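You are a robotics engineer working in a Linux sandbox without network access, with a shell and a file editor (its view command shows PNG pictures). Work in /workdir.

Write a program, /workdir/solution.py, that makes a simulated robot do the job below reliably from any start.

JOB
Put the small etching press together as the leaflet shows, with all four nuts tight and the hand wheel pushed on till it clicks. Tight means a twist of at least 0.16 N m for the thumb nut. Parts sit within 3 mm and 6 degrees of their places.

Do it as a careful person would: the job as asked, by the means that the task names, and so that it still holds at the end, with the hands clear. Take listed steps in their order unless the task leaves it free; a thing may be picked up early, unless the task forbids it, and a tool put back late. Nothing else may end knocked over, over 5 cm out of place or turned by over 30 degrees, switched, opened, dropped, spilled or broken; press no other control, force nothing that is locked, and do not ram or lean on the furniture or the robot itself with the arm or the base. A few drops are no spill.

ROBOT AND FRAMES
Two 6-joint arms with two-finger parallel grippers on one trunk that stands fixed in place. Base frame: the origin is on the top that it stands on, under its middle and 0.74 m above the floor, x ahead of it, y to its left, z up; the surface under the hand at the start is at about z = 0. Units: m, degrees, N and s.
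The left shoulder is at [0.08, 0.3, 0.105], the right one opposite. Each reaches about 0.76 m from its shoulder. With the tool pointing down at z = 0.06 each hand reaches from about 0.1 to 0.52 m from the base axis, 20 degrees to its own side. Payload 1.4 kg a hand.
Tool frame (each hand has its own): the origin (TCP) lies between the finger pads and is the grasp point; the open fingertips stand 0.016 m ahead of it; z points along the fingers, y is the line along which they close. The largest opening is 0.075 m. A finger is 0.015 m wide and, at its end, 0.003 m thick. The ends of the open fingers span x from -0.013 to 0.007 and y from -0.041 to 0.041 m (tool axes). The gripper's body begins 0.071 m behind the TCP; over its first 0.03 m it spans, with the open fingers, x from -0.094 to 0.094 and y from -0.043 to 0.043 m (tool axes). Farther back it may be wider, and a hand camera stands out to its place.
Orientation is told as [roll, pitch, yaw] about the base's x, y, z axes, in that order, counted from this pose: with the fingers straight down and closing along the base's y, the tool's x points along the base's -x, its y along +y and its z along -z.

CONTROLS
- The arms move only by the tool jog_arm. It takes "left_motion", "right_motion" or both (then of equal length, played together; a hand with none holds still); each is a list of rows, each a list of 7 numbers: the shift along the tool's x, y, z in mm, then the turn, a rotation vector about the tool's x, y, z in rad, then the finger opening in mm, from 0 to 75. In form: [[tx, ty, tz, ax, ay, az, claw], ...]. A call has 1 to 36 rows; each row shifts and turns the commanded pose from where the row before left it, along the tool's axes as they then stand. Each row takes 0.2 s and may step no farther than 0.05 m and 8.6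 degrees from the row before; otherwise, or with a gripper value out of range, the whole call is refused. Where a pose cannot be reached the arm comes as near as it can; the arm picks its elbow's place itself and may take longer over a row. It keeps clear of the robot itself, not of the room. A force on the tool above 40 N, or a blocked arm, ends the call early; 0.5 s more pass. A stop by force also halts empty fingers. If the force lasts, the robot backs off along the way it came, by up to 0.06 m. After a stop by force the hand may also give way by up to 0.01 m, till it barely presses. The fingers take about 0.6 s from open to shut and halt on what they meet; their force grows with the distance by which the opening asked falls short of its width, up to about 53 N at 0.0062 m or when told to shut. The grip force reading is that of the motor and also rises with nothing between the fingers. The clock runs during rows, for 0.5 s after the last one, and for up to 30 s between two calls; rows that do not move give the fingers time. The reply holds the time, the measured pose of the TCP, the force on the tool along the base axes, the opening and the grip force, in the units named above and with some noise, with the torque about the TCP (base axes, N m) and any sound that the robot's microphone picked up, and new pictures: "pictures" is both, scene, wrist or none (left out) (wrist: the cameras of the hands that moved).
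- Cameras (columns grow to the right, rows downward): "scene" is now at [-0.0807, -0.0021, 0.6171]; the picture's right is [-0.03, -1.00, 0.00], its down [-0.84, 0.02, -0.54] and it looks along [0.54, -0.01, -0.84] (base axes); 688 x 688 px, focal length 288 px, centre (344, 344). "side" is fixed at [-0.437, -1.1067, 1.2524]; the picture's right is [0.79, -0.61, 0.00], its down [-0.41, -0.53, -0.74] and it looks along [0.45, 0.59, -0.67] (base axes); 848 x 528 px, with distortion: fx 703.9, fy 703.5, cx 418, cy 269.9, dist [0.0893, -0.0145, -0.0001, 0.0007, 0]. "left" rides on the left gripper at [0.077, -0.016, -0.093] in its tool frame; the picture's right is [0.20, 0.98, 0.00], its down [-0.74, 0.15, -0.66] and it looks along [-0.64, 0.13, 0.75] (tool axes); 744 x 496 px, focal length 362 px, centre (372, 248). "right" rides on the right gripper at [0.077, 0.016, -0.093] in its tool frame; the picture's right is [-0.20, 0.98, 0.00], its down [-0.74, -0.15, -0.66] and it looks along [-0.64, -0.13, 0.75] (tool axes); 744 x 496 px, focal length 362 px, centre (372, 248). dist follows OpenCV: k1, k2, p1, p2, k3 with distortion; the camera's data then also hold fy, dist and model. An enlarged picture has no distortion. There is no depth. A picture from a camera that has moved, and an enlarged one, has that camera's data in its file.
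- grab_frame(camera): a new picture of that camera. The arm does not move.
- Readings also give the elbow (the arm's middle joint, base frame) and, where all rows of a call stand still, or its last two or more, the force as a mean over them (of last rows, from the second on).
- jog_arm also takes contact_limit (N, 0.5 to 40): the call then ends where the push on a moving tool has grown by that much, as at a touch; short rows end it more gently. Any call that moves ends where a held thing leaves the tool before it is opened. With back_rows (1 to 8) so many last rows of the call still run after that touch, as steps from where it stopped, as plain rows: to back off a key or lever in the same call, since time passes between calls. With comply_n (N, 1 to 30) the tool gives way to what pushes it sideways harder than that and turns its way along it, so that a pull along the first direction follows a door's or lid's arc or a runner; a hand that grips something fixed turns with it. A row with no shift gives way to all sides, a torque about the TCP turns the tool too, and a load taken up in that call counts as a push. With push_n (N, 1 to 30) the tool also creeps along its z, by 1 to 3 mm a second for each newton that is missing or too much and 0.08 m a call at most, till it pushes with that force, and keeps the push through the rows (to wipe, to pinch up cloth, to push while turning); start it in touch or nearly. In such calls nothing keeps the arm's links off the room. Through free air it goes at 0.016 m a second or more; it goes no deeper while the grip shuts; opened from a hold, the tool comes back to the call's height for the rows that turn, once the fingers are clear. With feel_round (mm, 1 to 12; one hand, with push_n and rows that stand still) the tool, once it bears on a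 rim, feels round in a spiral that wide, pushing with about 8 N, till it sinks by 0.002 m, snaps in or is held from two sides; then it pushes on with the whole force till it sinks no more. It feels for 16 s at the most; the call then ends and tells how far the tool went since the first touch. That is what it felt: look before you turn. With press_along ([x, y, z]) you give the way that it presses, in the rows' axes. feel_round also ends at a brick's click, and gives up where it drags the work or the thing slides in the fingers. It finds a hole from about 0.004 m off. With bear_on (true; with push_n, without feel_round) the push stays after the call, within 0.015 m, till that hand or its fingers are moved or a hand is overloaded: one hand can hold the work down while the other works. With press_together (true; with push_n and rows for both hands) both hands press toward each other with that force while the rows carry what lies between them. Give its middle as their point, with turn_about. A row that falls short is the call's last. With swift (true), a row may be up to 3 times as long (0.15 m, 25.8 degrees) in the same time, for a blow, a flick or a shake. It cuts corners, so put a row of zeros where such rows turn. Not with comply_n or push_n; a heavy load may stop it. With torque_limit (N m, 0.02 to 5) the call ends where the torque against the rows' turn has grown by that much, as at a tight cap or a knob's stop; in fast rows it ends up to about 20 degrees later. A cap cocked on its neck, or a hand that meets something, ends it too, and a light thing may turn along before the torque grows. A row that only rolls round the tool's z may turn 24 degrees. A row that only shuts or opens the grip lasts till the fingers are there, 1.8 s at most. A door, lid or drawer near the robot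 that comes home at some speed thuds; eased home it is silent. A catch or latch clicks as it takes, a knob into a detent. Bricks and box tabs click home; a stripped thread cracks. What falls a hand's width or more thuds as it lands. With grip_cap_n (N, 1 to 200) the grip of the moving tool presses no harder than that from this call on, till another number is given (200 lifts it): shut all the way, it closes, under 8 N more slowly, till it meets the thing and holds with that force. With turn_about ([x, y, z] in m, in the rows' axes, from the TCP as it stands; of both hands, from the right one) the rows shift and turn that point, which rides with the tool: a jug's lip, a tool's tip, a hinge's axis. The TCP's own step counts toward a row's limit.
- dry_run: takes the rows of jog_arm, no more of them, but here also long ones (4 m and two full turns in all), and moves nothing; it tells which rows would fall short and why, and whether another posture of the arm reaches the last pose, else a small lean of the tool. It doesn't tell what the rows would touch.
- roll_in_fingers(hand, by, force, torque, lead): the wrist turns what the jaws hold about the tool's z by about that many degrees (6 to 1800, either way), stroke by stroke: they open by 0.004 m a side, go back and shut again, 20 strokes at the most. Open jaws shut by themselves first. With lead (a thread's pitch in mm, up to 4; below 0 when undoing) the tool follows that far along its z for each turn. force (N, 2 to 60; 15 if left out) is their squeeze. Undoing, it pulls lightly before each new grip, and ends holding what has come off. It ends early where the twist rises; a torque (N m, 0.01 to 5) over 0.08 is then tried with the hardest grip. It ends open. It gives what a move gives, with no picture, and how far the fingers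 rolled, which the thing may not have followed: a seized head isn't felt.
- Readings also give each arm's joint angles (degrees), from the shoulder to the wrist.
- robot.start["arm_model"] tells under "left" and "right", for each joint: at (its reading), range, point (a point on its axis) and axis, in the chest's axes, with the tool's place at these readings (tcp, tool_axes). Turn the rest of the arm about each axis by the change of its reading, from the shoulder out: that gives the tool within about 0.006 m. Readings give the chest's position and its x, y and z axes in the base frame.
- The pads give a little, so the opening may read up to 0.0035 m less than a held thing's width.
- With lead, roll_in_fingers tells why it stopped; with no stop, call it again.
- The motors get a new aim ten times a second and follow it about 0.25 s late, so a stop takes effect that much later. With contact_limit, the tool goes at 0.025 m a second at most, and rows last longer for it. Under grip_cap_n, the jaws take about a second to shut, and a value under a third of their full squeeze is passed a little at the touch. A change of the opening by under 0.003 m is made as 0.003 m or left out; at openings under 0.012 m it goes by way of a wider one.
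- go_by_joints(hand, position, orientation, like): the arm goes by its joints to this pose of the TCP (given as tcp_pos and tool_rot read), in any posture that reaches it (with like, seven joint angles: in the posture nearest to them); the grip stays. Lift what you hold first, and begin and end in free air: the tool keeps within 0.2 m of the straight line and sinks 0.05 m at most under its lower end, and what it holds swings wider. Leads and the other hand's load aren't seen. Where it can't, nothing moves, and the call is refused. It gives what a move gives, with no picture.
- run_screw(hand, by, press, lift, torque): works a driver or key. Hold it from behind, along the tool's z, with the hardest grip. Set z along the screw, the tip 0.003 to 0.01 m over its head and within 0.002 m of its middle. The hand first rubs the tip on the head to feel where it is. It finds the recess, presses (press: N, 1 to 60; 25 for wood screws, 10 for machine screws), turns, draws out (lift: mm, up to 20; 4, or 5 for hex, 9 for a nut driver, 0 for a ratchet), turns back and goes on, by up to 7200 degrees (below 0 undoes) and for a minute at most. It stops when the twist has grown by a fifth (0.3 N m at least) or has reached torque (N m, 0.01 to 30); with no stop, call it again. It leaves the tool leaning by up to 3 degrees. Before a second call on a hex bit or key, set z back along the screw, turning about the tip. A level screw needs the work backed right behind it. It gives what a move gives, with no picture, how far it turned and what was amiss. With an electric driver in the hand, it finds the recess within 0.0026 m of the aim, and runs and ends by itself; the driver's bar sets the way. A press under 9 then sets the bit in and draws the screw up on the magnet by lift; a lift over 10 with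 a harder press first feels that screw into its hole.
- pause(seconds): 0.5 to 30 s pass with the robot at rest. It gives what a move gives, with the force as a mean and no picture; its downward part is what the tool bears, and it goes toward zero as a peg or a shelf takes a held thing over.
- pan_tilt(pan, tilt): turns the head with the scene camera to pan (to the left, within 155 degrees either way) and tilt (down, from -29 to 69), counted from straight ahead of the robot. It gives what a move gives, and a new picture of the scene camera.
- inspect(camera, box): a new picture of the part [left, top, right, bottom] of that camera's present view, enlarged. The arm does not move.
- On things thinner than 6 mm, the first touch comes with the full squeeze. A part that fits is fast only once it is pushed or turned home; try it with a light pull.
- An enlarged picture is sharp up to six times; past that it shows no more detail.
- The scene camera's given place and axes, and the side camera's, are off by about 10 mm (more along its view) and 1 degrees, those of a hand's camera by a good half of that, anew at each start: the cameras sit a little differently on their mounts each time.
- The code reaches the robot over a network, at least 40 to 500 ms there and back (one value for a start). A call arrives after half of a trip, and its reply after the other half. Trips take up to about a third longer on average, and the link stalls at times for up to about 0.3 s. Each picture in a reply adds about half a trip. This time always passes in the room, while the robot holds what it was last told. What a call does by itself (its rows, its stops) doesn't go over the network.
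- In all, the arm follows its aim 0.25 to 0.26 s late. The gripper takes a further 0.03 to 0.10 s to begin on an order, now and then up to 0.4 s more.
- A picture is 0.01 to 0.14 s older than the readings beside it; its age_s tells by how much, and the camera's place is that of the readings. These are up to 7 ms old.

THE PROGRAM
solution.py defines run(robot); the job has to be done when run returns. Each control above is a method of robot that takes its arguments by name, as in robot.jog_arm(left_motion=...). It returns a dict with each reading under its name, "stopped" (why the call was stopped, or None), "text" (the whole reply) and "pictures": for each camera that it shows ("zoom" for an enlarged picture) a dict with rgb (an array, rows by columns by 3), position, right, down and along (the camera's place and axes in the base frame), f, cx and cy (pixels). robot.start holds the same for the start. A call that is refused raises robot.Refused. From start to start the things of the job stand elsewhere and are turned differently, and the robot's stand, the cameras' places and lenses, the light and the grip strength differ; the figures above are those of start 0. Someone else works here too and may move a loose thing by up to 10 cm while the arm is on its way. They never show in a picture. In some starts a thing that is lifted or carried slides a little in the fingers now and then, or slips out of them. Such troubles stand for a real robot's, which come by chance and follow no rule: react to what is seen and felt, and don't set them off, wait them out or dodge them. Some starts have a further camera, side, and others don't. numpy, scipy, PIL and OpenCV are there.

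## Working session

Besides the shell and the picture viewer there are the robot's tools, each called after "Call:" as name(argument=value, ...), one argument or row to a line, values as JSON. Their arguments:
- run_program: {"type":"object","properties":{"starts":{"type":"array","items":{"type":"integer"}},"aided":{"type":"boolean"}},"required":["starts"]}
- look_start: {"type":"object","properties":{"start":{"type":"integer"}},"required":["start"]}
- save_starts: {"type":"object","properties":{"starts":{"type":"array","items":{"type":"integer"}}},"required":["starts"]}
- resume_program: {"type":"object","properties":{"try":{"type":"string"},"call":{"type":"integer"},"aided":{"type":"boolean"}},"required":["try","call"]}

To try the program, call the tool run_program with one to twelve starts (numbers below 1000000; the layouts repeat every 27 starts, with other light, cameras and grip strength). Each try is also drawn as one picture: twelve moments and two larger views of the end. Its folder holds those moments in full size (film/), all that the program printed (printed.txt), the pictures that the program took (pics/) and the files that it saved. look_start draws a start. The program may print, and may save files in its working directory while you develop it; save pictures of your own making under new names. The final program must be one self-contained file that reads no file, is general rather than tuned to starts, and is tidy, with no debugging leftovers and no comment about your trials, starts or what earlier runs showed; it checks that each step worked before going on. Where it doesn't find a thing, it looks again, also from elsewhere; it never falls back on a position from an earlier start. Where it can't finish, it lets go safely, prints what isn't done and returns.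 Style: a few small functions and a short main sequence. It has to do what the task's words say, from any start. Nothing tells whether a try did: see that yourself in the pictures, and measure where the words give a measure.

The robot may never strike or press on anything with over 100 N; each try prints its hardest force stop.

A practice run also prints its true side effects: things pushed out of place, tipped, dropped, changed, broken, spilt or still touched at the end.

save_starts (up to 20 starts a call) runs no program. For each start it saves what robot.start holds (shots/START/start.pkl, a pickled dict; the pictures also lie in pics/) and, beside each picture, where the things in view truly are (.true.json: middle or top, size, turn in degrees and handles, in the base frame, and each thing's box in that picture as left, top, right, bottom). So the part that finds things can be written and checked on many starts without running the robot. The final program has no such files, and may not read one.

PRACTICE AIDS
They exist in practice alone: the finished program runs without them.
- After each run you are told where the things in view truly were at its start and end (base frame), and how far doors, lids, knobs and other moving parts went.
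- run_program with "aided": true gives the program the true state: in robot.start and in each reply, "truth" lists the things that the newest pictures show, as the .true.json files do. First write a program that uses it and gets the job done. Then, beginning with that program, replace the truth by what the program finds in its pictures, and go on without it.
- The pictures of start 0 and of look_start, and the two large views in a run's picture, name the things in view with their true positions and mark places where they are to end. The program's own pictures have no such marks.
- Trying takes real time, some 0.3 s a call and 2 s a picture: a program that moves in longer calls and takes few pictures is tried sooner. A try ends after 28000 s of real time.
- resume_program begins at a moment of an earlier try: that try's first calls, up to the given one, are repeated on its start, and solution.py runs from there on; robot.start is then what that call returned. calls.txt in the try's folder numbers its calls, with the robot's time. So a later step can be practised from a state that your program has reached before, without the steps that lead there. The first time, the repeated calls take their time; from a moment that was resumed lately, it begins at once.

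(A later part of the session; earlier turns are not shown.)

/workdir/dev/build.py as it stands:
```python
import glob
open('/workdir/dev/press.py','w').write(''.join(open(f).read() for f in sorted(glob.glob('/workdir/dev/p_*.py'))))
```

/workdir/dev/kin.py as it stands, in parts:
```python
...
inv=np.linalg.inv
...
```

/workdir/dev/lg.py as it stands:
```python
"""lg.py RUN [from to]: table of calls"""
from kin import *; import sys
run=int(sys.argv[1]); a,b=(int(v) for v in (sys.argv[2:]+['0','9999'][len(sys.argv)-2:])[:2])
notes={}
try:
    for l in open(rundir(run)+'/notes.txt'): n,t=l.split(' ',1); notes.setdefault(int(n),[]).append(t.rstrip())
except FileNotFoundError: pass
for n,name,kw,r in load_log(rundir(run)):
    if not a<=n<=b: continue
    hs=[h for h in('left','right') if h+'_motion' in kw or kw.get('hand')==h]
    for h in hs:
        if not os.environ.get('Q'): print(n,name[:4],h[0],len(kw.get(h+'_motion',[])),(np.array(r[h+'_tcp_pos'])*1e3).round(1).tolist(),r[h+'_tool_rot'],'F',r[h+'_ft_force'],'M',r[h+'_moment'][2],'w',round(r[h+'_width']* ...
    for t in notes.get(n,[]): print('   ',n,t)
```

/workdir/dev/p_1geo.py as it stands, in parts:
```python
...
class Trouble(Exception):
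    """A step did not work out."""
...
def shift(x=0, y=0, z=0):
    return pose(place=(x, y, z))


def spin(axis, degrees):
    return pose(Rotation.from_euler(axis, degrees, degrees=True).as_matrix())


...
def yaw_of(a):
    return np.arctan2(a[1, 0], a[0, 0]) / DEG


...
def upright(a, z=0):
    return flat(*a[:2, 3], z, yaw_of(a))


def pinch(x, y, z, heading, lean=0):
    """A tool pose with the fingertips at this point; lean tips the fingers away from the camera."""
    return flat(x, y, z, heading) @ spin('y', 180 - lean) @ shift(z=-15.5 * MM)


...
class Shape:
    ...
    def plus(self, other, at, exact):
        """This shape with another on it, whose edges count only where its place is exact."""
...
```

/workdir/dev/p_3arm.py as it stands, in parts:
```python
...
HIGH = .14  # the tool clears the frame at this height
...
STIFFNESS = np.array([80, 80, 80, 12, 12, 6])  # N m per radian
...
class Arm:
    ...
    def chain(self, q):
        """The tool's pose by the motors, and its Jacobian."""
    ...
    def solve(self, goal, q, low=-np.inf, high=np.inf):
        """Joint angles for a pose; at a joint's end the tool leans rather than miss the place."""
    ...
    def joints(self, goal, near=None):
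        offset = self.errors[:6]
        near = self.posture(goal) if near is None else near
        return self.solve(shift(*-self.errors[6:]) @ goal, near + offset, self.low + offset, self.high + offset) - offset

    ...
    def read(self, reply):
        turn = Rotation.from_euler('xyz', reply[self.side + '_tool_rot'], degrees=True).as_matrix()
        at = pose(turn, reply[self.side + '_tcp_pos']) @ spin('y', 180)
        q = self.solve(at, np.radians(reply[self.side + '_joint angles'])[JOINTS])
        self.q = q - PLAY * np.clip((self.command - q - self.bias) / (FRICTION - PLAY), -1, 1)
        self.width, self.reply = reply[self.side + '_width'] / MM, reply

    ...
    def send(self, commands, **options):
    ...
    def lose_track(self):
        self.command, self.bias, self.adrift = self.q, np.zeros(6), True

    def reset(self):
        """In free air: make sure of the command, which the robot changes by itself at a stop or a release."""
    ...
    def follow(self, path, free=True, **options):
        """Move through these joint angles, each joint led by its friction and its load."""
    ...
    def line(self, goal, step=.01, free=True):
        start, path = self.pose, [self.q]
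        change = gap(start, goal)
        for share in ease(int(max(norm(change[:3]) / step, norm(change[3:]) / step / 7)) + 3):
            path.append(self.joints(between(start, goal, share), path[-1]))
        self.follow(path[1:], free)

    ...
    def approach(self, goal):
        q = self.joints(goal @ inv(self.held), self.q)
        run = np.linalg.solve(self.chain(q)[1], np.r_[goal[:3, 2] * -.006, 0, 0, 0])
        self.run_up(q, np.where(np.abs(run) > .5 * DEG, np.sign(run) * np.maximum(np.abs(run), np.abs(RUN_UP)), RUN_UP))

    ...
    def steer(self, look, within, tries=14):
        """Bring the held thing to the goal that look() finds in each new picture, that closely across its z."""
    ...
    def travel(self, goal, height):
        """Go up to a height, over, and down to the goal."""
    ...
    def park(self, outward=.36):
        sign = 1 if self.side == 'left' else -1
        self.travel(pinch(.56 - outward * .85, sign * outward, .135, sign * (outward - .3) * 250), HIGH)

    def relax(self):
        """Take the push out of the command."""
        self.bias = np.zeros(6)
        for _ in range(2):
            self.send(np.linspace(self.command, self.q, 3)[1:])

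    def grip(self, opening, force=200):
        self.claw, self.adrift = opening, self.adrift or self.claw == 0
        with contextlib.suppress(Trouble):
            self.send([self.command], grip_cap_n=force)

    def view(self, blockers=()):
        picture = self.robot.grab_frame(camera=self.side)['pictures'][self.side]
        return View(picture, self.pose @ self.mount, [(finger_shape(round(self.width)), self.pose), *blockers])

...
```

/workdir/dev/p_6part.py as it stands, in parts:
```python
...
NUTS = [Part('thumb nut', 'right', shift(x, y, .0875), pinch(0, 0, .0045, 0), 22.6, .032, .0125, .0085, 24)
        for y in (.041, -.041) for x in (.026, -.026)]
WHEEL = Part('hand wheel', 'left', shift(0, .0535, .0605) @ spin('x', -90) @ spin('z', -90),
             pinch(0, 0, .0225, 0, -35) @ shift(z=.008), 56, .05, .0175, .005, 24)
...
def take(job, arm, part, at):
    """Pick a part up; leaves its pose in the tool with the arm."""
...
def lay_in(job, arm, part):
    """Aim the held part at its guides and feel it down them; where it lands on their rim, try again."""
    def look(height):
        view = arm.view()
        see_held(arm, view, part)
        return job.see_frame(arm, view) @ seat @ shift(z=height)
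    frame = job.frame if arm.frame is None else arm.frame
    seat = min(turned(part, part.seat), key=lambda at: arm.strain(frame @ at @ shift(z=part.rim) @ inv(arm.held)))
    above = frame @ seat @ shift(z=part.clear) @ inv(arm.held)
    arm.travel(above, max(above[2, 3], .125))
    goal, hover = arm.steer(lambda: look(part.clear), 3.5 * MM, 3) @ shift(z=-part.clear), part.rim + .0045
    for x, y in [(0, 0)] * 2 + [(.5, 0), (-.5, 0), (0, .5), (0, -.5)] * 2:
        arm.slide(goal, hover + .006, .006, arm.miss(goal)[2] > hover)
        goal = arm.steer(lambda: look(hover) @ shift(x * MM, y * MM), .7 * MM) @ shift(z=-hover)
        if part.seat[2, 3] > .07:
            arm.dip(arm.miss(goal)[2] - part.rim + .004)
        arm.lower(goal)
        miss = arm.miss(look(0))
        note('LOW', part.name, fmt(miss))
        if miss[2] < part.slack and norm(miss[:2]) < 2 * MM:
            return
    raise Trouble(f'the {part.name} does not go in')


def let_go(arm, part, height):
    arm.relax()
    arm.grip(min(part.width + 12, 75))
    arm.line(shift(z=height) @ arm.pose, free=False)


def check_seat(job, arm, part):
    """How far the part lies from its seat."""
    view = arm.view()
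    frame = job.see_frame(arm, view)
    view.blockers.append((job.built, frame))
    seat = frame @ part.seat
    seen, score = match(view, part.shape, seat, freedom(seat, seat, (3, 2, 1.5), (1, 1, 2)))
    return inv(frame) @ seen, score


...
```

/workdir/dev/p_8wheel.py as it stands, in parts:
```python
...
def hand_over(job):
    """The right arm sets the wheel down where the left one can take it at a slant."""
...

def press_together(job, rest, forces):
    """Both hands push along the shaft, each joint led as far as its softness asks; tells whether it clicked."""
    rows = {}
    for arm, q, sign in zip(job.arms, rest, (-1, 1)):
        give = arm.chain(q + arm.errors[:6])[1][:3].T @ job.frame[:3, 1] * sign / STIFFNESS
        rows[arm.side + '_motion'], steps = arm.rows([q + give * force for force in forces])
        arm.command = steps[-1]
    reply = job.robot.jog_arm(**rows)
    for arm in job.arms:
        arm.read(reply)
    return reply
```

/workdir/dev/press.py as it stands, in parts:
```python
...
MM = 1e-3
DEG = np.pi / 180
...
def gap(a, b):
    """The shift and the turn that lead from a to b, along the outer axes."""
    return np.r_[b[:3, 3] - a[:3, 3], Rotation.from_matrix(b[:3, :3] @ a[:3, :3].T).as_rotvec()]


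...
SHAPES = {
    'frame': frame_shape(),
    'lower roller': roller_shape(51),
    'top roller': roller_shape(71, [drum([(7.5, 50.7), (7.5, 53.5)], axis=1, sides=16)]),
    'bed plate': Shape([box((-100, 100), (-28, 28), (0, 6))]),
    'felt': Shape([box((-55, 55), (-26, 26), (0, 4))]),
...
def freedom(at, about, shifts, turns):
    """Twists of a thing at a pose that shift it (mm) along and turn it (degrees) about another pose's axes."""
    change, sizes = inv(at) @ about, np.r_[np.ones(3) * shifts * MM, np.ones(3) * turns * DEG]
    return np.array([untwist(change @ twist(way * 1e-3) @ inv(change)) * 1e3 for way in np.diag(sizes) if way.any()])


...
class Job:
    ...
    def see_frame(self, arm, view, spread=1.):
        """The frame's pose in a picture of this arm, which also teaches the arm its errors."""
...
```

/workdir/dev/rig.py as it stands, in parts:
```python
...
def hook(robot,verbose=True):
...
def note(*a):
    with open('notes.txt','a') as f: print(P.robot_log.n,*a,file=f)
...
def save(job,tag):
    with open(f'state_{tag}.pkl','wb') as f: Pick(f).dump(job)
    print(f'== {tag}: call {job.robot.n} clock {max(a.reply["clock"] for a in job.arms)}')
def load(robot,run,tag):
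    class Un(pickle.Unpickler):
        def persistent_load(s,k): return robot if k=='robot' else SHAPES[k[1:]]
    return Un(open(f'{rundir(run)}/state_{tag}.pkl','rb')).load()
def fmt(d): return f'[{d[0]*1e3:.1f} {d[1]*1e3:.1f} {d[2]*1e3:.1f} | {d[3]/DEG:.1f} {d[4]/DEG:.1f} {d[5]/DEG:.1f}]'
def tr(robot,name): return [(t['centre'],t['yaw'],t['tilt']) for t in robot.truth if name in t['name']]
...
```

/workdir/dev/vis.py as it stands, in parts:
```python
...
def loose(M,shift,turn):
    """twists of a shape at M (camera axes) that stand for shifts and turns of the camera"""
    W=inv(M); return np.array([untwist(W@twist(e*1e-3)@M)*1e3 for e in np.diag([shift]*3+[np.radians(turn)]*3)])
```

```bash
cd /workdir/dev; J=1 python3 lg.py 21 1 14 | cut -c1-250;  J=1 python3 lg.py 22 | cut -c1-250 | grep -v follow | head -40
```

```text
1 jog_ r 2 [175.9, -63.4, 113.9] [-0.9, -1.3, 3.3] F [-0.8, 0.0, -1.2] M -0.09 w 20.3 51 ('q', [57.1, 3.3, 103.5, 73.1, 91.5, 53.9])  
2 jog_ r 2 [175.9, -63.4, 113.9] [-0.9, -1.3, 3.2] F [-1.6, -0.9, -0.1] M -0.05 w 20.3 51 ('q', [57.1, 3.3, 103.5, 73.1, 91.5, 53.9])  
3 jog_ r 1 [175.9, -63.4, 113.9] [-0.9, -1.3, 3.2] F [-2.8, -1.6, -1.1] M -0.02 w 36.4 0 ('q', [57.1, 3.3, 103.5, 73.1, 91.6, 53.9])  
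4 jog_ r 3 [173.2, -62.1, 105.7] [-1.5, -0.8, 4.5] F [0.7, 0.0, 2.8] M -0.03 w 36.4 0 ('q', [57.8, 4.3, 104.4, 72.0, 91.5, 53.4])  
    4    follow miss [-0.5 -0.1 -3.6 | -0.2 0.4 0.1] dq [-0.05  0.37  0.5  -0.48 -0.22 -0.17] bias [0. 0. 0. 0. 0. 0.]
5 go_b r 0 [173.2, -62.2, 105.6] [-1.5, -0.8, 4.6] F [1.0, 1.0, 2.2] M -0.08 w 36.4 0 ('q', [57.8, 4.3, 104.4, 72.0, 91.5, 53.3])  
    6 match shape1 0.77 moved [-0.5 0.1 0.1 | 0.1 -0.0 0.1]
7 jog_ r 21 [176.3, -59.5, 111.9] [-0.4, 2.1, 152.9] F [3.5, 6.0, 3.0] M -0.07 w 36.4 0 ('q', [74.8, 0.0, 108.0, 72.0, 92.1, -78.1])  
    7    follow miss [0.9 -0.8 -0.2 | 0.1 -0.3 -1.5] dq [-0.14 -0.04  0.12 -0.28  0.23  1.38] bias [ 0.1  0.  -0.1  0.   0.  -0.8]
    8 match shape1 0.66 moved [-0.4 0.5 -0.3 | -0.1 0.4 -0.5]
9 jog_ r 1 [176.2, -59.0, 111.5] [-0.5, 2.1, 154.8] F [3.1, 5.5, 2.2] M -0.07 w 22.3 14 ('q', [75.0, -0.3, 108.4, 71.8, 92.2, -79.8])  
10 jog_ r 29 [171.1, -62.8, 108.1] [0.0, -1.4, -44.3] F [7.1, 2.5, 1.6] M 0.12 w 22.1 13 ('q', [56.3, -4.3, 112.3, 72.2, 91.4, 100.6])  
    10    follow miss [0.4 -1.2 -0.9 | 0.1 0.1 2.0] dq [-0.39  0.15  0.09 -0.26 -0.14 -2.37] bias [ 0.1  0.  -0.1  0.   0.  -0.8]
11 jog_ r 1 [172.4, -62.2, 108.0] [0.1, -1.5, -45.5] F [1.0, 1.4, -0.1] M 0.03 w 36.2 0 ('q', [56.3, -4.2, 112.3, 72.1, 91.5, 101.8])  
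12 jog_ r 31 [174.6, -57.7, 111.7] [-0.2, 1.4, 153.4] F [3.0, 4.9, 2.3] M -0.05 w 36.2 0 ('q', [74.8, 0.3, 107.6, 72.2, 91.4, -78.6])  
    12    follow miss [0.6 0.2 0.2 | 0.1 0.2 -0.5] dq [-0.25  0.08 -0.17  0.   -0.18  0.25] bias [ 0.2 -0.   0.   0.   0.  -1. ]
    13 match shape1 0.65 moved [-0.7 0.1 -0.1 | 0.0 0.0 0.2]
14 jog_ r 1 [173.9, -58.4, 111.9] [-0.1, 1.4, 155.0] F [3.1, 2.9, 0.9] M -0.07 w 21.6 10 ('q', [75.0, 0.0, 107.9, 72.3, 91.4, -80.0])  
1 jog_ r 32 [174.3, -55.6, 110.3] [-1.0, 1.3, 153.1] F [2.5, 5.5, 3.0] M -0.07 w 35.6 0 ('q', [75.1, 0.1, 108.1, 71.2, 91.5, -78.0])  
    2 match shape1 0.70 moved [0.3 1.8 0.2 | 0.1 -0.1 0.8]
3 jog_ r 10 [176.2, -53.5, 108.2] [-0.5, 1.6, 155.3] F [0.9, -0.5, 2.5] M 0.08 w 35.6 0 ('q', [74.9, 0.7, 108.0, 71.1, 91.6, -80.4])  
    4 match shape1 0.67 moved [-1.1 0.1 -0.4 | -0.1 0.1 0.3]
5 jog_ r 1 [174.3, -58.0, 108.0] [0.5, 1.9, 155.0] F [0.8, -2.8, 4.4] M 0.11 w 21.6 51 ('q', [75.1, 0.8, 108.1, 72.0, 91.8, -79.9])  
6 jog_ r 36 [177.0, -61.8, 106.9] [-1.9, 0.8, 65.9] F [-3.7, -6.0, -5.4] M 0.11 w 21.4 51 ('q', [65.1, 8.9, 99.2, 72.6, 91.9, -0.8])  
7 jog_ r 36 [175.1, -63.5, 104.8] [-0.7, -2.6, -20.5] F [0.0, -0.1, -0.4] M -0.01 w 21.4 51 ('q', [56.4, -0.1, 108.9, 71.3, 92.7, 76.9]) stopped in row 36 (right hand): the torque grew by the amount asked; the commanded pose is now the measured one [
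    8 match shape1 0.78 moved [0.7 -0.3 0.9 | 0.2 -0.6 0.4]
9 jog_ r 1 [175.0, -63.5, 104.8] [-0.8, -2.6, -20.6] F [-0.1, -1.1, -1.2] M 0.18 w 21.4 51 ('q', [56.4, 0.0, 108.8, 71.3, 92.7, 77.0])  
11 jog_ r 1 [175.0, -63.5, 104.8] [-0.8, -2.6, -20.8] F [-0.3, -2.1, -2.0] M 0.28 w 21.4 51 ('q', [56.4, 0.0, 108.8, 71.4, 92.7, 77.2])  
13 jog_ r 1 [175.1, -63.3, 104.8] [-0.9, -2.6, -21.8] F [1.2, -1.3, 0.4] M 0.37 w 21.4 50 ('q', [56.4, 0.0, 108.8, 71.5, 92.7, 78.2])  
15 jog_ r 1 [175.0, -63.3, 104.8] [-1.0, -2.6, -22.9] F [0.1, -2.1, 0.1] M 0.33 w 21.4 51 ('q', [56.4, 0.0, 108.8, 71.7, 92.8, 79.2])  
17 jog_ r 1 [174.7, -63.1, 104.8] [-1.2, -2.7, -24.2] F [0.9, -2.5, 0.3] M 0.41 w 21.4 51 ('q', [56.5, 0.0, 108.8, 71.9, 92.9, 80.8])  
19 jog_ r 1 [174.8, -62.9, 104.9] [-1.4, -2.8, -25.6] F [1.6, -0.9, 1.0] M 0.43 w 21.4 51 ('q', [56.5, -0.1, 108.9, 72.2, 92.9, 82.1])  
21 jog_ r 1 [175.2, -63.0, 104.9] [-1.5, -2.8, -26.9] F [1.1, -1.8, 0.4] M 0.38 w 21.4 51 ('q', [56.4, -0.1, 108.9, 72.4, 92.9, 83.3])  
23 jog_ r 1 [175.3, -63.4, 104.6] [-1.7, -2.8, -28.3] F [1.3, -1.7, 0.0] M 0.43 w 21.6 51 ('q', [56.3, -0.1, 108.9, 72.6, 92.9, 84.7])  
25 jog_ r 1 [175.2, -63.3, 104.6] [-1.8, -2.8, -29.5] F [-0.6, -3.5, 0.1] M 0.44 w 21.6 51 ('q', [56.3, -0.1, 108.9, 72.8, 92.9, 85.9])  
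27 jog_ r 1 [175.3, -63.3, 104.6] [-2.0, -2.8, -30.8] F [1.2, -1.8, 1.4] M 0.49 w 21.6 51 ('q', [56.3, -0.1, 108.9, 73.0, 92.9, 87.2])  
29 jog_ r 1 [174.9, -63.1, 104.6] [-2.2, -2.9, -32.3] F [2.0, -3.1, 1.6] M 0.46 w 21.6 51 ('q', [56.4, -0.1, 108.9, 73.3, 93.0, 88.8])  
31 jog_ r 1 [175.1, -63.1, 104.6] [-2.3, -3.0, -33.6] F [0.5, -2.3, 2.0] M 0.53 w 21.6 51 ('q', [56.4, -0.1, 108.9, 73.5, 93.0, 90.1])  
33 jog_ r 1 [174.8, -62.9, 104.6] [-2.5, -3.0, -34.9] F [-0.4, -4.5, 0.2] M 0.51 w 21.8 51 ('q', [56.5, -0.1, 108.9, 73.8, 93.0, 91.5])  
35 jog_ r 1 [174.8, -62.9, 104.5] [-2.7, -3.1, -36.4] F [-1.4, -4.6, -0.2] M 0.54 w 21.8 51 ('q', [56.4, -0.1, 108.9, 74.0, 93.0, 93.0])  
37 jog_ r 1 [174.8, -62.7, 104.7] [-2.8, -3.2, -37.4] F [-0.4, -2.4, 2.0] M 0.6 w 21.8 51 ('q', [56.5, -0.1, 108.9, 74.2, 93.0, 94.1])  
39 jog_ r 1 [174.7, -62.7, 104.7] [-3.0, -3.3, -38.8] F [-1.1, -2.7, 1.2] M 0.62 w 21.8 51 ('q', [56.5, -0.1, 108.9, 74.5, 93.0, 95.6])  
```

```bash
cd /workdir/dev; sed -i 's/^STIFFNESS = .*/STIFFNESS = np.array([75, 80, 80, 10, 10, 6])  # N m per radian/' p_3arm.py
python3 - <<'E'
s=open('p_6part.py').read()
s=s.replace("shift(0, .0535, .0605) @ spin('x', -90)","shift(0, .0535, .063) @ spin('x', -90)")
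s=s.replace("if miss[2] < part.slack and norm(miss[:2]) < 2 * MM:","if miss[2] < part.slack and norm(miss[:2]) < (6 if part.rim > .01 else 1.6) * MM:")
s=s.replace("""def check_seat(job, arm, part):
    \"\"\"How far the part lies from its seat.\"\"\"""","""def check_seat(job, arm, part):
    \"\"\"Where the part lies in the frame, and how well it is seen there.\"\"\"""")
s=s.replace("freedom(seat, seat, (3, 2, 1.5), (1, 1, 2)))","freedom(seat, seat, (2, 2, 3), (1, 1, 2)))")
open('p_6part.py','w').write(s)
E
cat > p_7nut.py <<'E'
# ---------------------------------------------------------------- the thumb nuts

SNUG = .42  # N m as read, of which about .1 is the wrist's friction


def stroke_poses(arm, part):
    """Tool poses round a nut, clockwise, as far as the wrist rolls."""
    stud = upright(arm.frame, arm.frame[2, 3]) @ part.seat
    out = stud[:2, 3] - arm.points[0, :2]
    middle = np.arctan2(out[1], out[0]) / DEG - yaw_of(stud)
    return [stud @ pinch(0, 0, .0065, middle + turn) for turn in np.linspace(108, -108, 30)]


def twist_on(arm, poses):
    """Turn on in small steps; tells whether the twist has risen to a tight nut's."""
    axis = poses[0] @ inv(arm.chain(arm.q + arm.errors[:6])[0]) @ arm.chain(arm.command)[0]
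    for _ in range(16):
        if arm.q[5] > arm.high[5] - 3 * DEG:
            return False
        arm.send([arm.solve(arm.chain(arm.command)[0] @ spin('z', 2.5), arm.command)])
        note('TWIST', arm.reply[arm.side + '_moment'], round(arm.width, 1), round(arm.q[5] / DEG, 1))
        if arm.reply[arm.side + '_moment'][2] > SNUG and arm.robot.pause(seconds=1)[arm.side + '_moment'][2] > SNUG - .04:
            return True
    return False


def tighten(job, arm, part):
    """Turn a nut down its stud, stroke by stroke, till it bears on the bar and is tight."""
    arm.held, tight = np.eye(4), False
    for _ in range(22):
        arm.relax()
        arm.grip(36)
        arm.reset()
        at, score = check_seat(job, arm, part)
        miss = gap(part.seat, at)
        note('NUT', fmt(miss), round(score, 2), tight, tr(robot_log, 'nut'))
        if score < .5 or norm(miss[:2]) > 3 * MM:
            raise Trouble('the thumb nut is not on its stud')
        if tight and miss[2] < 2.5 * MM:
            return
        poses = stroke_poses(arm, part)
        path = [arm.joints(at) for at in poses]
        arm.follow(path[np.argmin([abs(q[5] - arm.q[5]) for q in path])::-1])
        arm.approach(poses[0])
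        note('REGRIP', fmt(gap(poses[0], arm.pose)), np.degrees(path[0]).round(), np.degrees(path[-1]).round())
        arm.grip(0)
        with contextlib.suppress(Trouble):
            arm.follow(path[1:], False, torque_limit=.18)
        tight = abs(arm.width - part.width) < 3 and bool(arm.reply['stopped']) and twist_on(arm, poses)
    raise Trouble('a thumb nut does not get tight')


E
python3 - <<'E'
s=open('p_7nut.py').read()
s=s.replace("    axis = poses[0] @ inv(arm.chain(arm.q + arm.errors[:6])[0]) @ arm.chain(arm.command)[0]\n","").replace("twist_on(arm, poses)","twist_on(arm)")
open('p_7nut.py','w').write(s)
s=open('p_8wheel.py').read()
s=s[:s.index('def press_together')]+'''def back_up(job):
    """Set the right hand's fingertips against the far cheek."""
    def look():
        return job.see_frame(arm, arm.view()) @ shift(y=-.008) @ touch
    arm, touch = job.right, pinch(0, -.0505, .056, 90, 55)
    arm.grip(36)
    arm.held = np.eye(4)
    arm.travel(job.frame @ shift(y=-.03) @ touch, HIGH)
    arm.steer(look, 3 * MM, 3)
    arm.line(arm.frame @ shift(y=.002) @ touch, .003, False)


def press_together(job, rest, forces):
    """Both hands push along the shaft with these forces, each joint led as far as its softness asks."""
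    rows = {}
    for arm, q, sign in zip(job.arms, rest, (-1, 1)):
        give = arm.chain(q + arm.errors[:6])[1][:3].T @ job.frame[:3, 1] * sign / STIFFNESS
        rows[arm.side + '_motion'], steps = arm.rows([q + give * force for force in forces])
        arm.command = steps[-1]
    reply = job.robot.jog_arm(**rows)
    for arm in job.arms:
        arm.read(reply)
    return reply


def push_home(job):
    """Push the wheel harder and harder against the other hand, till it clicks."""
    back_up(job)
    rest, clicked = [arm.q for arm in job.arms], False
    for force in range(3, 46, 3):
        reply = press_together(job, rest, np.linspace(force - 3, force, 5)[1:])
        clicked = 'snap' in reply.get('heard', '') or 'click' in reply.get('heard', '')
        note('PUSH', force, reply['left_ft_force'], reply['right_ft_force'], reply.get('heard'))
        if clicked or reply['stopped'] or 'out of reach' in reply['text']:
            break
    if not (reply['stopped'] or 'out of reach' in reply['text']):
        press_together(job, rest, np.linspace(force, 0, force // 2 + 2)[1:])
    else:
        for arm in job.arms:
            arm.lose_track()
    job.right.line(job.frame @ shift(y=-.03) @ inv(job.frame) @ job.right.pose, free=False)
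    job.right.park()
    if not clicked:
        raise Trouble('the hand wheel does not click')


'''
open('p_8wheel.py','w').write(s)
s=open('p_6part.py').read()
s=s.replace("""def let_go(arm, part, height):
    arm.relax()
    arm.grip(min(part.width + 12, 75))
    arm.line(shift(z=height) @ arm.pose, free=False)""","""def let_go(arm, part, height):
    arm.relax()
    arm.grip(min(part.width + 12, 75))
    arm.line(shift(*(arm.pose @ arm.held)[:3, 2] * height) @ arm.pose, free=False)""")
open('p_6part.py','w').write(s)
E
python3 build.py
cat >> rig.py <<'E'
def rebuilt(job):
    old=job.built; job.built=copy.copy(SHAPES['frame']); job.built.planes=job.built.planes+old.planes[len(job.built.planes):]
E
cat > ../solution.py <<'E'
import sys; sys.path.insert(0,'/workdir/dev')
from rig import *
def run(robot):
    robot=hook(robot); job=load(robot,15,'p5'); rebuilt(job); job.left.aim=job.left.q; job.right.aim=job.right.q
    arm=job.right
    for k,part in enumerate(NUTS):
        take(job,arm,part,job.loose[part.name].pop(0)); save(job,f'took{k}')
        lay_in(job,arm,part); save(job,f'on{k}')
        tighten(job,arm,part); job.built=job.built.plus(part.shape,part.seat,False); print(tr(robot,'nut')); 
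        arm.line(shift(z=.03)@arm.pose); save(job,f'tight{k}')
    hand_over(job); part=WHEEL; arm=job.left
    take(job,arm,part,job.loose[part.name].pop(0)); lay_in(job,arm,part); save(job,'on')
    push_home(job); let_go(arm,part,.03); arm.park(); save(job,'end')
E
```

```text
(no output)
```

Call:
resume_program(
  try="015_start3",
  call=343,
  aided=true,
)

```text
start 3: the program ran to its end; ended at 1919 s after 667 calls; force stops 0; side effects: none; picture: runs/025_start3/film.png
truly, at the start (base frame, m): press frame middle [0.38, 0.016, 0.05], turned -17.0 degrees; lower roller middle [0.324, 0.181, 0.019], turned -91.0 degrees; bed plate middle [0.445, 0.249, 0.016], turned -91.0 degrees; felt pad middle [0.295, -0.24, 0.015], turned -90.0 degrees; top roller middle [0.316, 0.256, 0.019], turned -91.0 degrees; bearing bar middle [0.375, -0.22, 0.016], turned -90.0 degrees; bearing bar middle [0.44, -0.22, 0.016], turned -90.0 degrees; thumb nut middle [0.239, -0.479, 0.007], turned 70.0 degrees; thumb nut middle [0.359, -0.416, 0.009], turned -20.0 degrees; thumb nut middle [0.226, -0.4, 0.007], turned -119.0 degrees; thumb nut middle [0.362, -0.301, 0.012], turned -78.0 degrees; hand wheel middle [0.3, -0.36, 0.02], turned -90.0 degrees; roller tray middle [0.37, 0.25, 0.007], turned -91.0 degrees; fittings tray middle [0.365, -0.28, 0.008], turned -90.0 degrees; yellow t-shirt middle [0.603, -0.421, 0.032], its own corners (two of the hem, then the upper outer ends) [[0.524, -0.425, 0.001], [0.596, -0.417, 0.001], [0.652, -0.519, 0.001], [0.548, -0.344, 0.001]], the middle of its top edge [0.687, -0.443, 0.005], 21% lying open; fern print tea towel middle [0.614, 0.422, 0.029], its own corners [[0.506, 0.454, 0.001], [0.582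, 0.358, 0.001], [0.649, 0.361, 0.001], [0.599, 0.512, 0.001]], 22% lying open
truly, at the end (base frame, m): press frame middle [0.194, -0.021, 0.05], turned -178.0 degrees; lower roller middle [0.194, -0.021, 0.025], turned -178.0 degrees; bed plate middle [0.193, -0.021, 0.042], turned -178.0 degrees; felt pad middle [0.191, -0.025, 0.047], turned -179.0 degrees; top roller middle [0.194, -0.013, 0.062], turned -178.0 degrees; bearing bar middle [0.193, 0.019, 0.078], turned -178.0 degrees; bearing bar middle [0.196, -0.062, 0.078], turned -178.0 degrees; thumb nut middle [0.219, 0.021, 0.095], turned -130.0 degrees; thumb nut middle [0.167, 0.019, 0.095], turned 169.0 degrees; thumb nut middle [0.222, -0.061, 0.095], turned -91.0 degrees; thumb nut middle [0.17, -0.063, 0.095], turned -33.0 degrees; hand wheel middle [0.192, 0.045, 0.062], turned -178.0 degrees; fittings tray middle [0.365, -0.28, 0.008], turned -90.0 degrees; roller tray middle [0.37, 0.25, 0.007], turned -91.0 degrees; yellow t-shirt middle [0.603, -0.421, 0.032], its own corners (two of the hem, then the upper outer ends) [[0.524, -0.425, 0.001], [0.596, -0.417, 0.001], [0.652, -0.519, 0.001], [0.548, -0.344, 0.001]], the middle of its top edge [0.687, -0.443, 0.005], 21% lying open; fern print tea towel middle [0.614, 0.422, 0.029], its own corners [[0.506, 0.454, 0.001], [0.582, 0.358, 0.001], [0.649, 0.361, 0.001], [0.599, 0.512, 0.001]], 22% lying open
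== took0: call 17 clock 486.4
== on0: call 33 clock 517.9
[([0.219, 0.021, 0.095], -130.0, 0), ([0.359, -0.416, 0.009], -20.0, 32), ([0.226, -0.4, 0.007], -119.0, 0), ([0.362, -0.301, 0.012], -78.0, 0)]
== tight0: call 148 clock 780.0
== took1: call 163 clock 809.2
== on1: call 177 clock 838.0
[([0.219, 0.021, 0.095], -130.0, 0), ([0.167, 0.019, 0.095], 169.0, 0), ([0.226, -0.4, 0.007], -119.0, 0), ([0.362, -0.301, 0.012], -78.0, 0)]
== tight1: call 293 clock 1103.7
== took2: call 306 clock 1125.6
== on2: call 319 clock 1149.0
[([0.219, 0.021, 0.095], -130.0, 0), ([0.167, 0.019, 0.095], 169.0, 0), ([0.222, -0.061, 0.095], -91.0, 0), ([0.362, -0.301, 0.012], -78.0, 0)]
== tight2: call 434 clock 1429.7
== took3: call 447 clock 1451.8
== on3: call 457 clock 1469.3
[([0.219, 0.021, 0.095], -130.0, 0), ([0.167, 0.019, 0.095], 169.0, 0), ([0.222, -0.061, 0.095], -91.0, 0), ([0.17, -0.063, 0.095], -33.0, 0)]
== tight3: call 577 clock 1750.9
== on: call 638 clock 1860.8
== end: call 667 clock 1918.5
```

```bash
cd /workdir/dev; Q=1 python3 lg.py 25 0 700 | grep -E 'NUT|TWIST|REGRIP|LOW |PUSH|HELD' | sed 's/\[(\[.*//' | cut -c1-150 | awk 'NR<=45 || /TWIST|PUSH|LOW|HELD|True/'; python3 lg.py 25 | grep -E 'stopped|reach' | cut -c1-200
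```

```text
    17 HELD [0.7 -0.1 -0.1 | -0.1 0.6 -0.1]
    33 LOW thumb nut [-0.4 -0.1 6.2 | -0.7 0.9 -0.0]
    38 NUT [-0.4 0.3 5.3 | -0.1 0.0 -0.0] 0.96 False 
    40 REGRIP [-0.1 -1.0 0.2 | 0.4 0.1 0.5] [  71.   18.   87.   76.   92. -102.] [ 57.  18.  87.  76.  92. 100.]
    47 NUT [0.1 -0.3 5.3 | 0.1 0.0 0.1] 0.77 False 
    49 REGRIP [-0.3 -0.3 0.5 | -0.1 0.3 0.7] [  71.   17.   88.   75.   92. -102.] [ 57.  18.  88.  75.  92. 100.]
    56 NUT [0.2 -0.6 4.6 | 0.1 -0.2 0.0] 0.93 False 
    58 REGRIP [-0.9 0.9 1.6 | 0.1 0.2 0.6] [  71.   17.   88.   75.   92. -102.] [ 57.  17.  88.  75.  92. 100.]
    65 NUT [-0.3 -0.6 4.2 | 0.3 -0.1 0.0] 0.86 False 
    67 REGRIP [0.1 -0.1 1.3 | -0.3 0.3 0.4] [  71.   18.   87.   75.   92. -102.] [ 57.  18.  87.  75.  92. 100.]
    74 NUT [-0.2 -0.5 3.7 | 0.2 0.1 0.1] 0.75 False 
    76 REGRIP [0.2 0.0 1.0 | 0.1 0.1 0.4] [  71.   18.   87.   75.   92. -102.] [ 57.  18.  87.  75.  92. 100.]
    83 NUT [-0.2 -0.6 3.1 | 0.2 -0.1 0.0] 0.86 False 
    85 REGRIP [0.0 -0.9 -0.5 | 0.1 0.2 0.4] [  71.   18.   87.   75.   92. -102.] [ 57.  18.  87.  75.  92. 100.]
    92 NUT [-0.4 -0.7 2.7 | 0.2 0.2 0.0] 0.82 False 
    94 REGRIP [0.4 -0.4 -0.0 | -0.2 0.3 0.6] [  71.   18.   88.   75.   92. -102.] [ 57.  18.  88.  75.  92. 100.]
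    101 NUT [0.1 -0.7 1.5 | 0.1 -0.1 -0.0] 0.78 False 
    103 REGRIP [-0.0 -0.7 -0.7 | -0.1 0.2 0.4] [  71.   18.   88.   75.   92. -102.] [ 57.  18.  88.  75.  92. 100.]
    110 NUT [-0.1 -0.4 1.2 | 0.1 0.1 0.0] 0.78 False 
    112 REGRIP [0.0 -0.4 0.4 | -0.1 0.2 0.7] [  71.   17.   88.   75.   92. -102.] [ 57.  18.  88.  75.  92. 100.]
    119 NUT [-0.2 -0.3 0.8 | 0.3 0.1 0.0] 0.88 False 
    121 REGRIP [0.9 -0.0 0.1 | -0.1 0.2 0.5] [  71.   18.   88.   75.   92. -102.] [ 57.  18.  88.  75.  92. 100.]
    128 NUT [0.0 -0.4 0.1 | 0.1 0.0 -0.0] 0.9 False 
    130 REGRIP [-1.2 -0.0 0.4 | 0.0 0.3 0.5] [  71.   18.   88.   75.   92. -102.] [ 57.  18.  88.  75.  92. 100.]
    133 TWIST [0.01, -0.08, 0.17] 21.6 -85.4
    134 TWIST [-0.08, 0.14, 0.37] 21.6 -85.1
    135 TWIST [-0.27, 0.33, 0.52] 21.6 -83.4
    137 TWIST [0.01, 0.18, 0.54] 21.8 -80.5
    139 TWIST [0.1, 0.03, 0.51] 21.8 -77.7
    141 TWIST [-0.27, 0.23, 0.54] 21.8 -76.1
    147 NUT [-0.1 0.5 -0.3 | 0.0 -0.0 -0.1] 0.91 True 
    163 HELD [0.8 0.0 -0.8 | -0.1 -0.0 0.0]
    177 LOW thumb nut [-0.0 -0.2 6.1 | -0.6 1.3 -0.1]
    182 NUT [-0.3 0.7 5.5 | -0.4 -0.1 0.1] 0.96 False 
    184 REGRIP [0.1 -0.1 -0.4 | 0.0 0.1 0.4] [  79.   13.   94.   74.   92. -102.] [65. 13. 94. 74. 92. 99.]
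    191 NUT [0.5 -0.8 5.4 | 0.4 0.2 0.0] 0.84 False 
    193 REGRIP [1.1 -0.2 0.6 | 0.2 0.3 0.5] [  79.   13.   94.   74.   92. -102.] [65. 13. 94. 74. 92. 99.]
    200 NUT [0.5 -0.9 5.0 | 0.3 0.2 0.0] 0.87 False 
    202 REGRIP [-0.0 0.2 0.4 | 0.0 0.3 0.8] [  79.   13.   94.   74.   92. -102.] [65. 13. 94. 74. 92. 99.]
    209 NUT [0.7 -1.0 4.4 | 0.4 0.1 0.0] 0.85 False 
    211 REGRIP [-1.3 0.8 -1.1 | -0.3 0.0 0.9] [  79.   13.   94.   74.   92. -102.] [64. 13. 94. 74. 92. 99.]
    218 NUT [0.7 -0.8 4.0 | 0.5 0.2 0.0] 0.96 False 
    220 REGRIP [1.3 -0.8 -0.5 | 0.1 0.2 0.3] [  79.   13.   94.   74.   92. -102.] [64. 13. 94. 74. 92. 99.]
    227 NUT [0.4 -0.8 3.4 | 0.3 0.3 0.1] 0.83 False 
    229 REGRIP [0.1 0.5 -1.3 | -0.3 0.1 0.8] [  79.   13.   94.   74.   92. -102.] [64. 13. 94. 74. 92. 99.]
    277 TWIST [-0.03, 0.01, 0.21] 20.3 -83.6
    278 TWIST [-0.26, 0.14, 0.36] 20.3 -82.2
    279 TWIST [-0.23, 0.21, 0.39] 20.3 -80.0
    280 TWIST [0.21, 0.09, 0.4] 20.2 -77.2
    281 TWIST [-0.16, 0.26, 0.42] 20.3 -75.6
    282 TWIST [-0.02, 0.25, 0.47] 20.3 -73.1
    284 TWIST [-0.09, 0.1, 0.52] 20.3 -71.1
    286 TWIST [-0.14, 0.19, 0.56] 20.3 -69.1
    292 NUT [-0.3 0.2 -0.4 | -0.2 -0.0 0.1] 0.96 True 
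    306 HELD [1.8 0.1 -0.4 | -0.3 0.4 0.0]
    319 LOW thumb nut [-0.0 0.2 6.4 | -0.0 -0.1 0.1]
    419 TWIST [0.14, -0.21, 0.03] 21.8 -82.6
    420 TWIST [-0.08, 0.1, 0.28] 21.8 -82.4
    421 TWIST [-0.21, 0.37, 0.45] 21.8 -81.2
    423 TWIST [-0.28, 0.4, 0.47] 21.8 -79.1
    425 TWIST [0.16, 0.1, 0.52] 21.8 -76.1
    427 TWIST [-0.12, 0.24, 0.55] 21.8 -74.2
    433 NUT [-0.2 0.2 0.0 | -0.1 -0.0 -0.1] 0.89 True 
    447 HELD [1.4 0.0 0.3 | -0.4 0.8 0.0]
    457 LOW thumb nut [-0.7 -0.2 7.0 | 0.0 0.8 -0.4]
    557 TWIST [0.11, -0.11, 0.21] 21.8 -75.9
    558 TWIST [0.0, 0.14, 0.4] 21.8 -75.7
    559 TWIST [0.09, 0.12, 0.38] 21.8 -73.4
    560 TWIST [-0.02, 0.14, 0.35] 21.6 -70.7
    561 TWIST [-0.09, 0.12, 0.28] 21.4 -68.3
    562 TWIST [0.06, -0.04, 0.22] 21.1 -65.1
    563 TWIST [-0.19, 0.1, 0.15] 20.9 -63.0
    564 TWIST [-0.05, 0.07, 0.17] 20.3 -60.2
    565 TWIST [-0.1, 0.17, 0.25] 20.2 -58.6
    566 TWIST [0.03, 0.04, 0.45] 20.2 -56.8
    568 TWIST [0.12, 0.08, 0.45] 20.2 -54.9
    570 TWIST [0.12, 0.01, 0.52] 20.2 -52.9
    576 NUT [0.3 0.2 0.4 | -0.4 -0.1 0.1] 0.97 True 
    590 HELD [0.2 0.0 0.9 | -0.3 0.6 -0.3]
    616 HELD [0.8 0.3 0.7 | -0.4 -0.9 -0.3]
    638 LOW hand wheel [-2.8 -0.3 1.6 | 0.9 0.1 0.2]
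    648 PUSH 3 [0.9, 1.9, 2.2] [-2.6, -2.5, -0.9] None
    649 PUSH 6 [3.2, 3.1, 0.8] [3.6, -3.5, 0.3] None
    650 PUSH 9 [0.9, 6.3, 0.1] [0.0, -7.5, -2.9] None
    651 PUSH 12 [-1.4, 10.5, -0.6] [1.7, -10.1, -0.6] None
    652 PUSH 15 [1.3, 13.3, 0.5] [0.0, -14.3, 0.8] None
    653 PUSH 18 [0.7, 14.6, -0.6] [3.0, -15.9, -0.4] None
    654 PUSH 21 [-0.7, 17.4, -0.3] [-2.5, -17.5, -2.0] None
    655 PUSH 24 [0.7, 19.7, -0.4] [1.1, -18.6, -1.7] None
    656 PUSH 27 [-0.7, 22.6, -2.7] [-2.1, -23.4, -0.7] snap
132 jog_ r 32 [224.0, 24.7, 112.3] [0.5, 1.8, 156.4] F [-0.7, 1.0, 1.0] M -0.11 w 21.6 51  stopped in row 5 (right hand): the torque grew by the amount asked; the commanded pose is now the measured on
276 jog_ r 32 [172.3, 23.1, 111.9] [0.4, 2.2, 162.8] F [-0.2, -0.4, 0.6] M -0.02 w 20.3 52  stopped in row 6 (right hand): the torque grew by the amount asked; the commanded pose is now the measured o
418 jog_ r 31 [227.6, -58.0, 109.6] [0.5, 1.9, 147.3] F [0.2, 2.0, 1.7] M -0.26 w 21.8 51  stopped in row 5 (right hand): the torque grew by the amount asked; the commanded pose is now the measured on
556 jog_ r 32 [175.7, -59.0, 107.6] [0.7, 1.9, 150.6] F [0.4, 1.3, 0.5] M -0.13 w 21.8 51  stopped in row 7 (right hand): the torque grew by the amount asked; the commanded pose is now the measured on
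```

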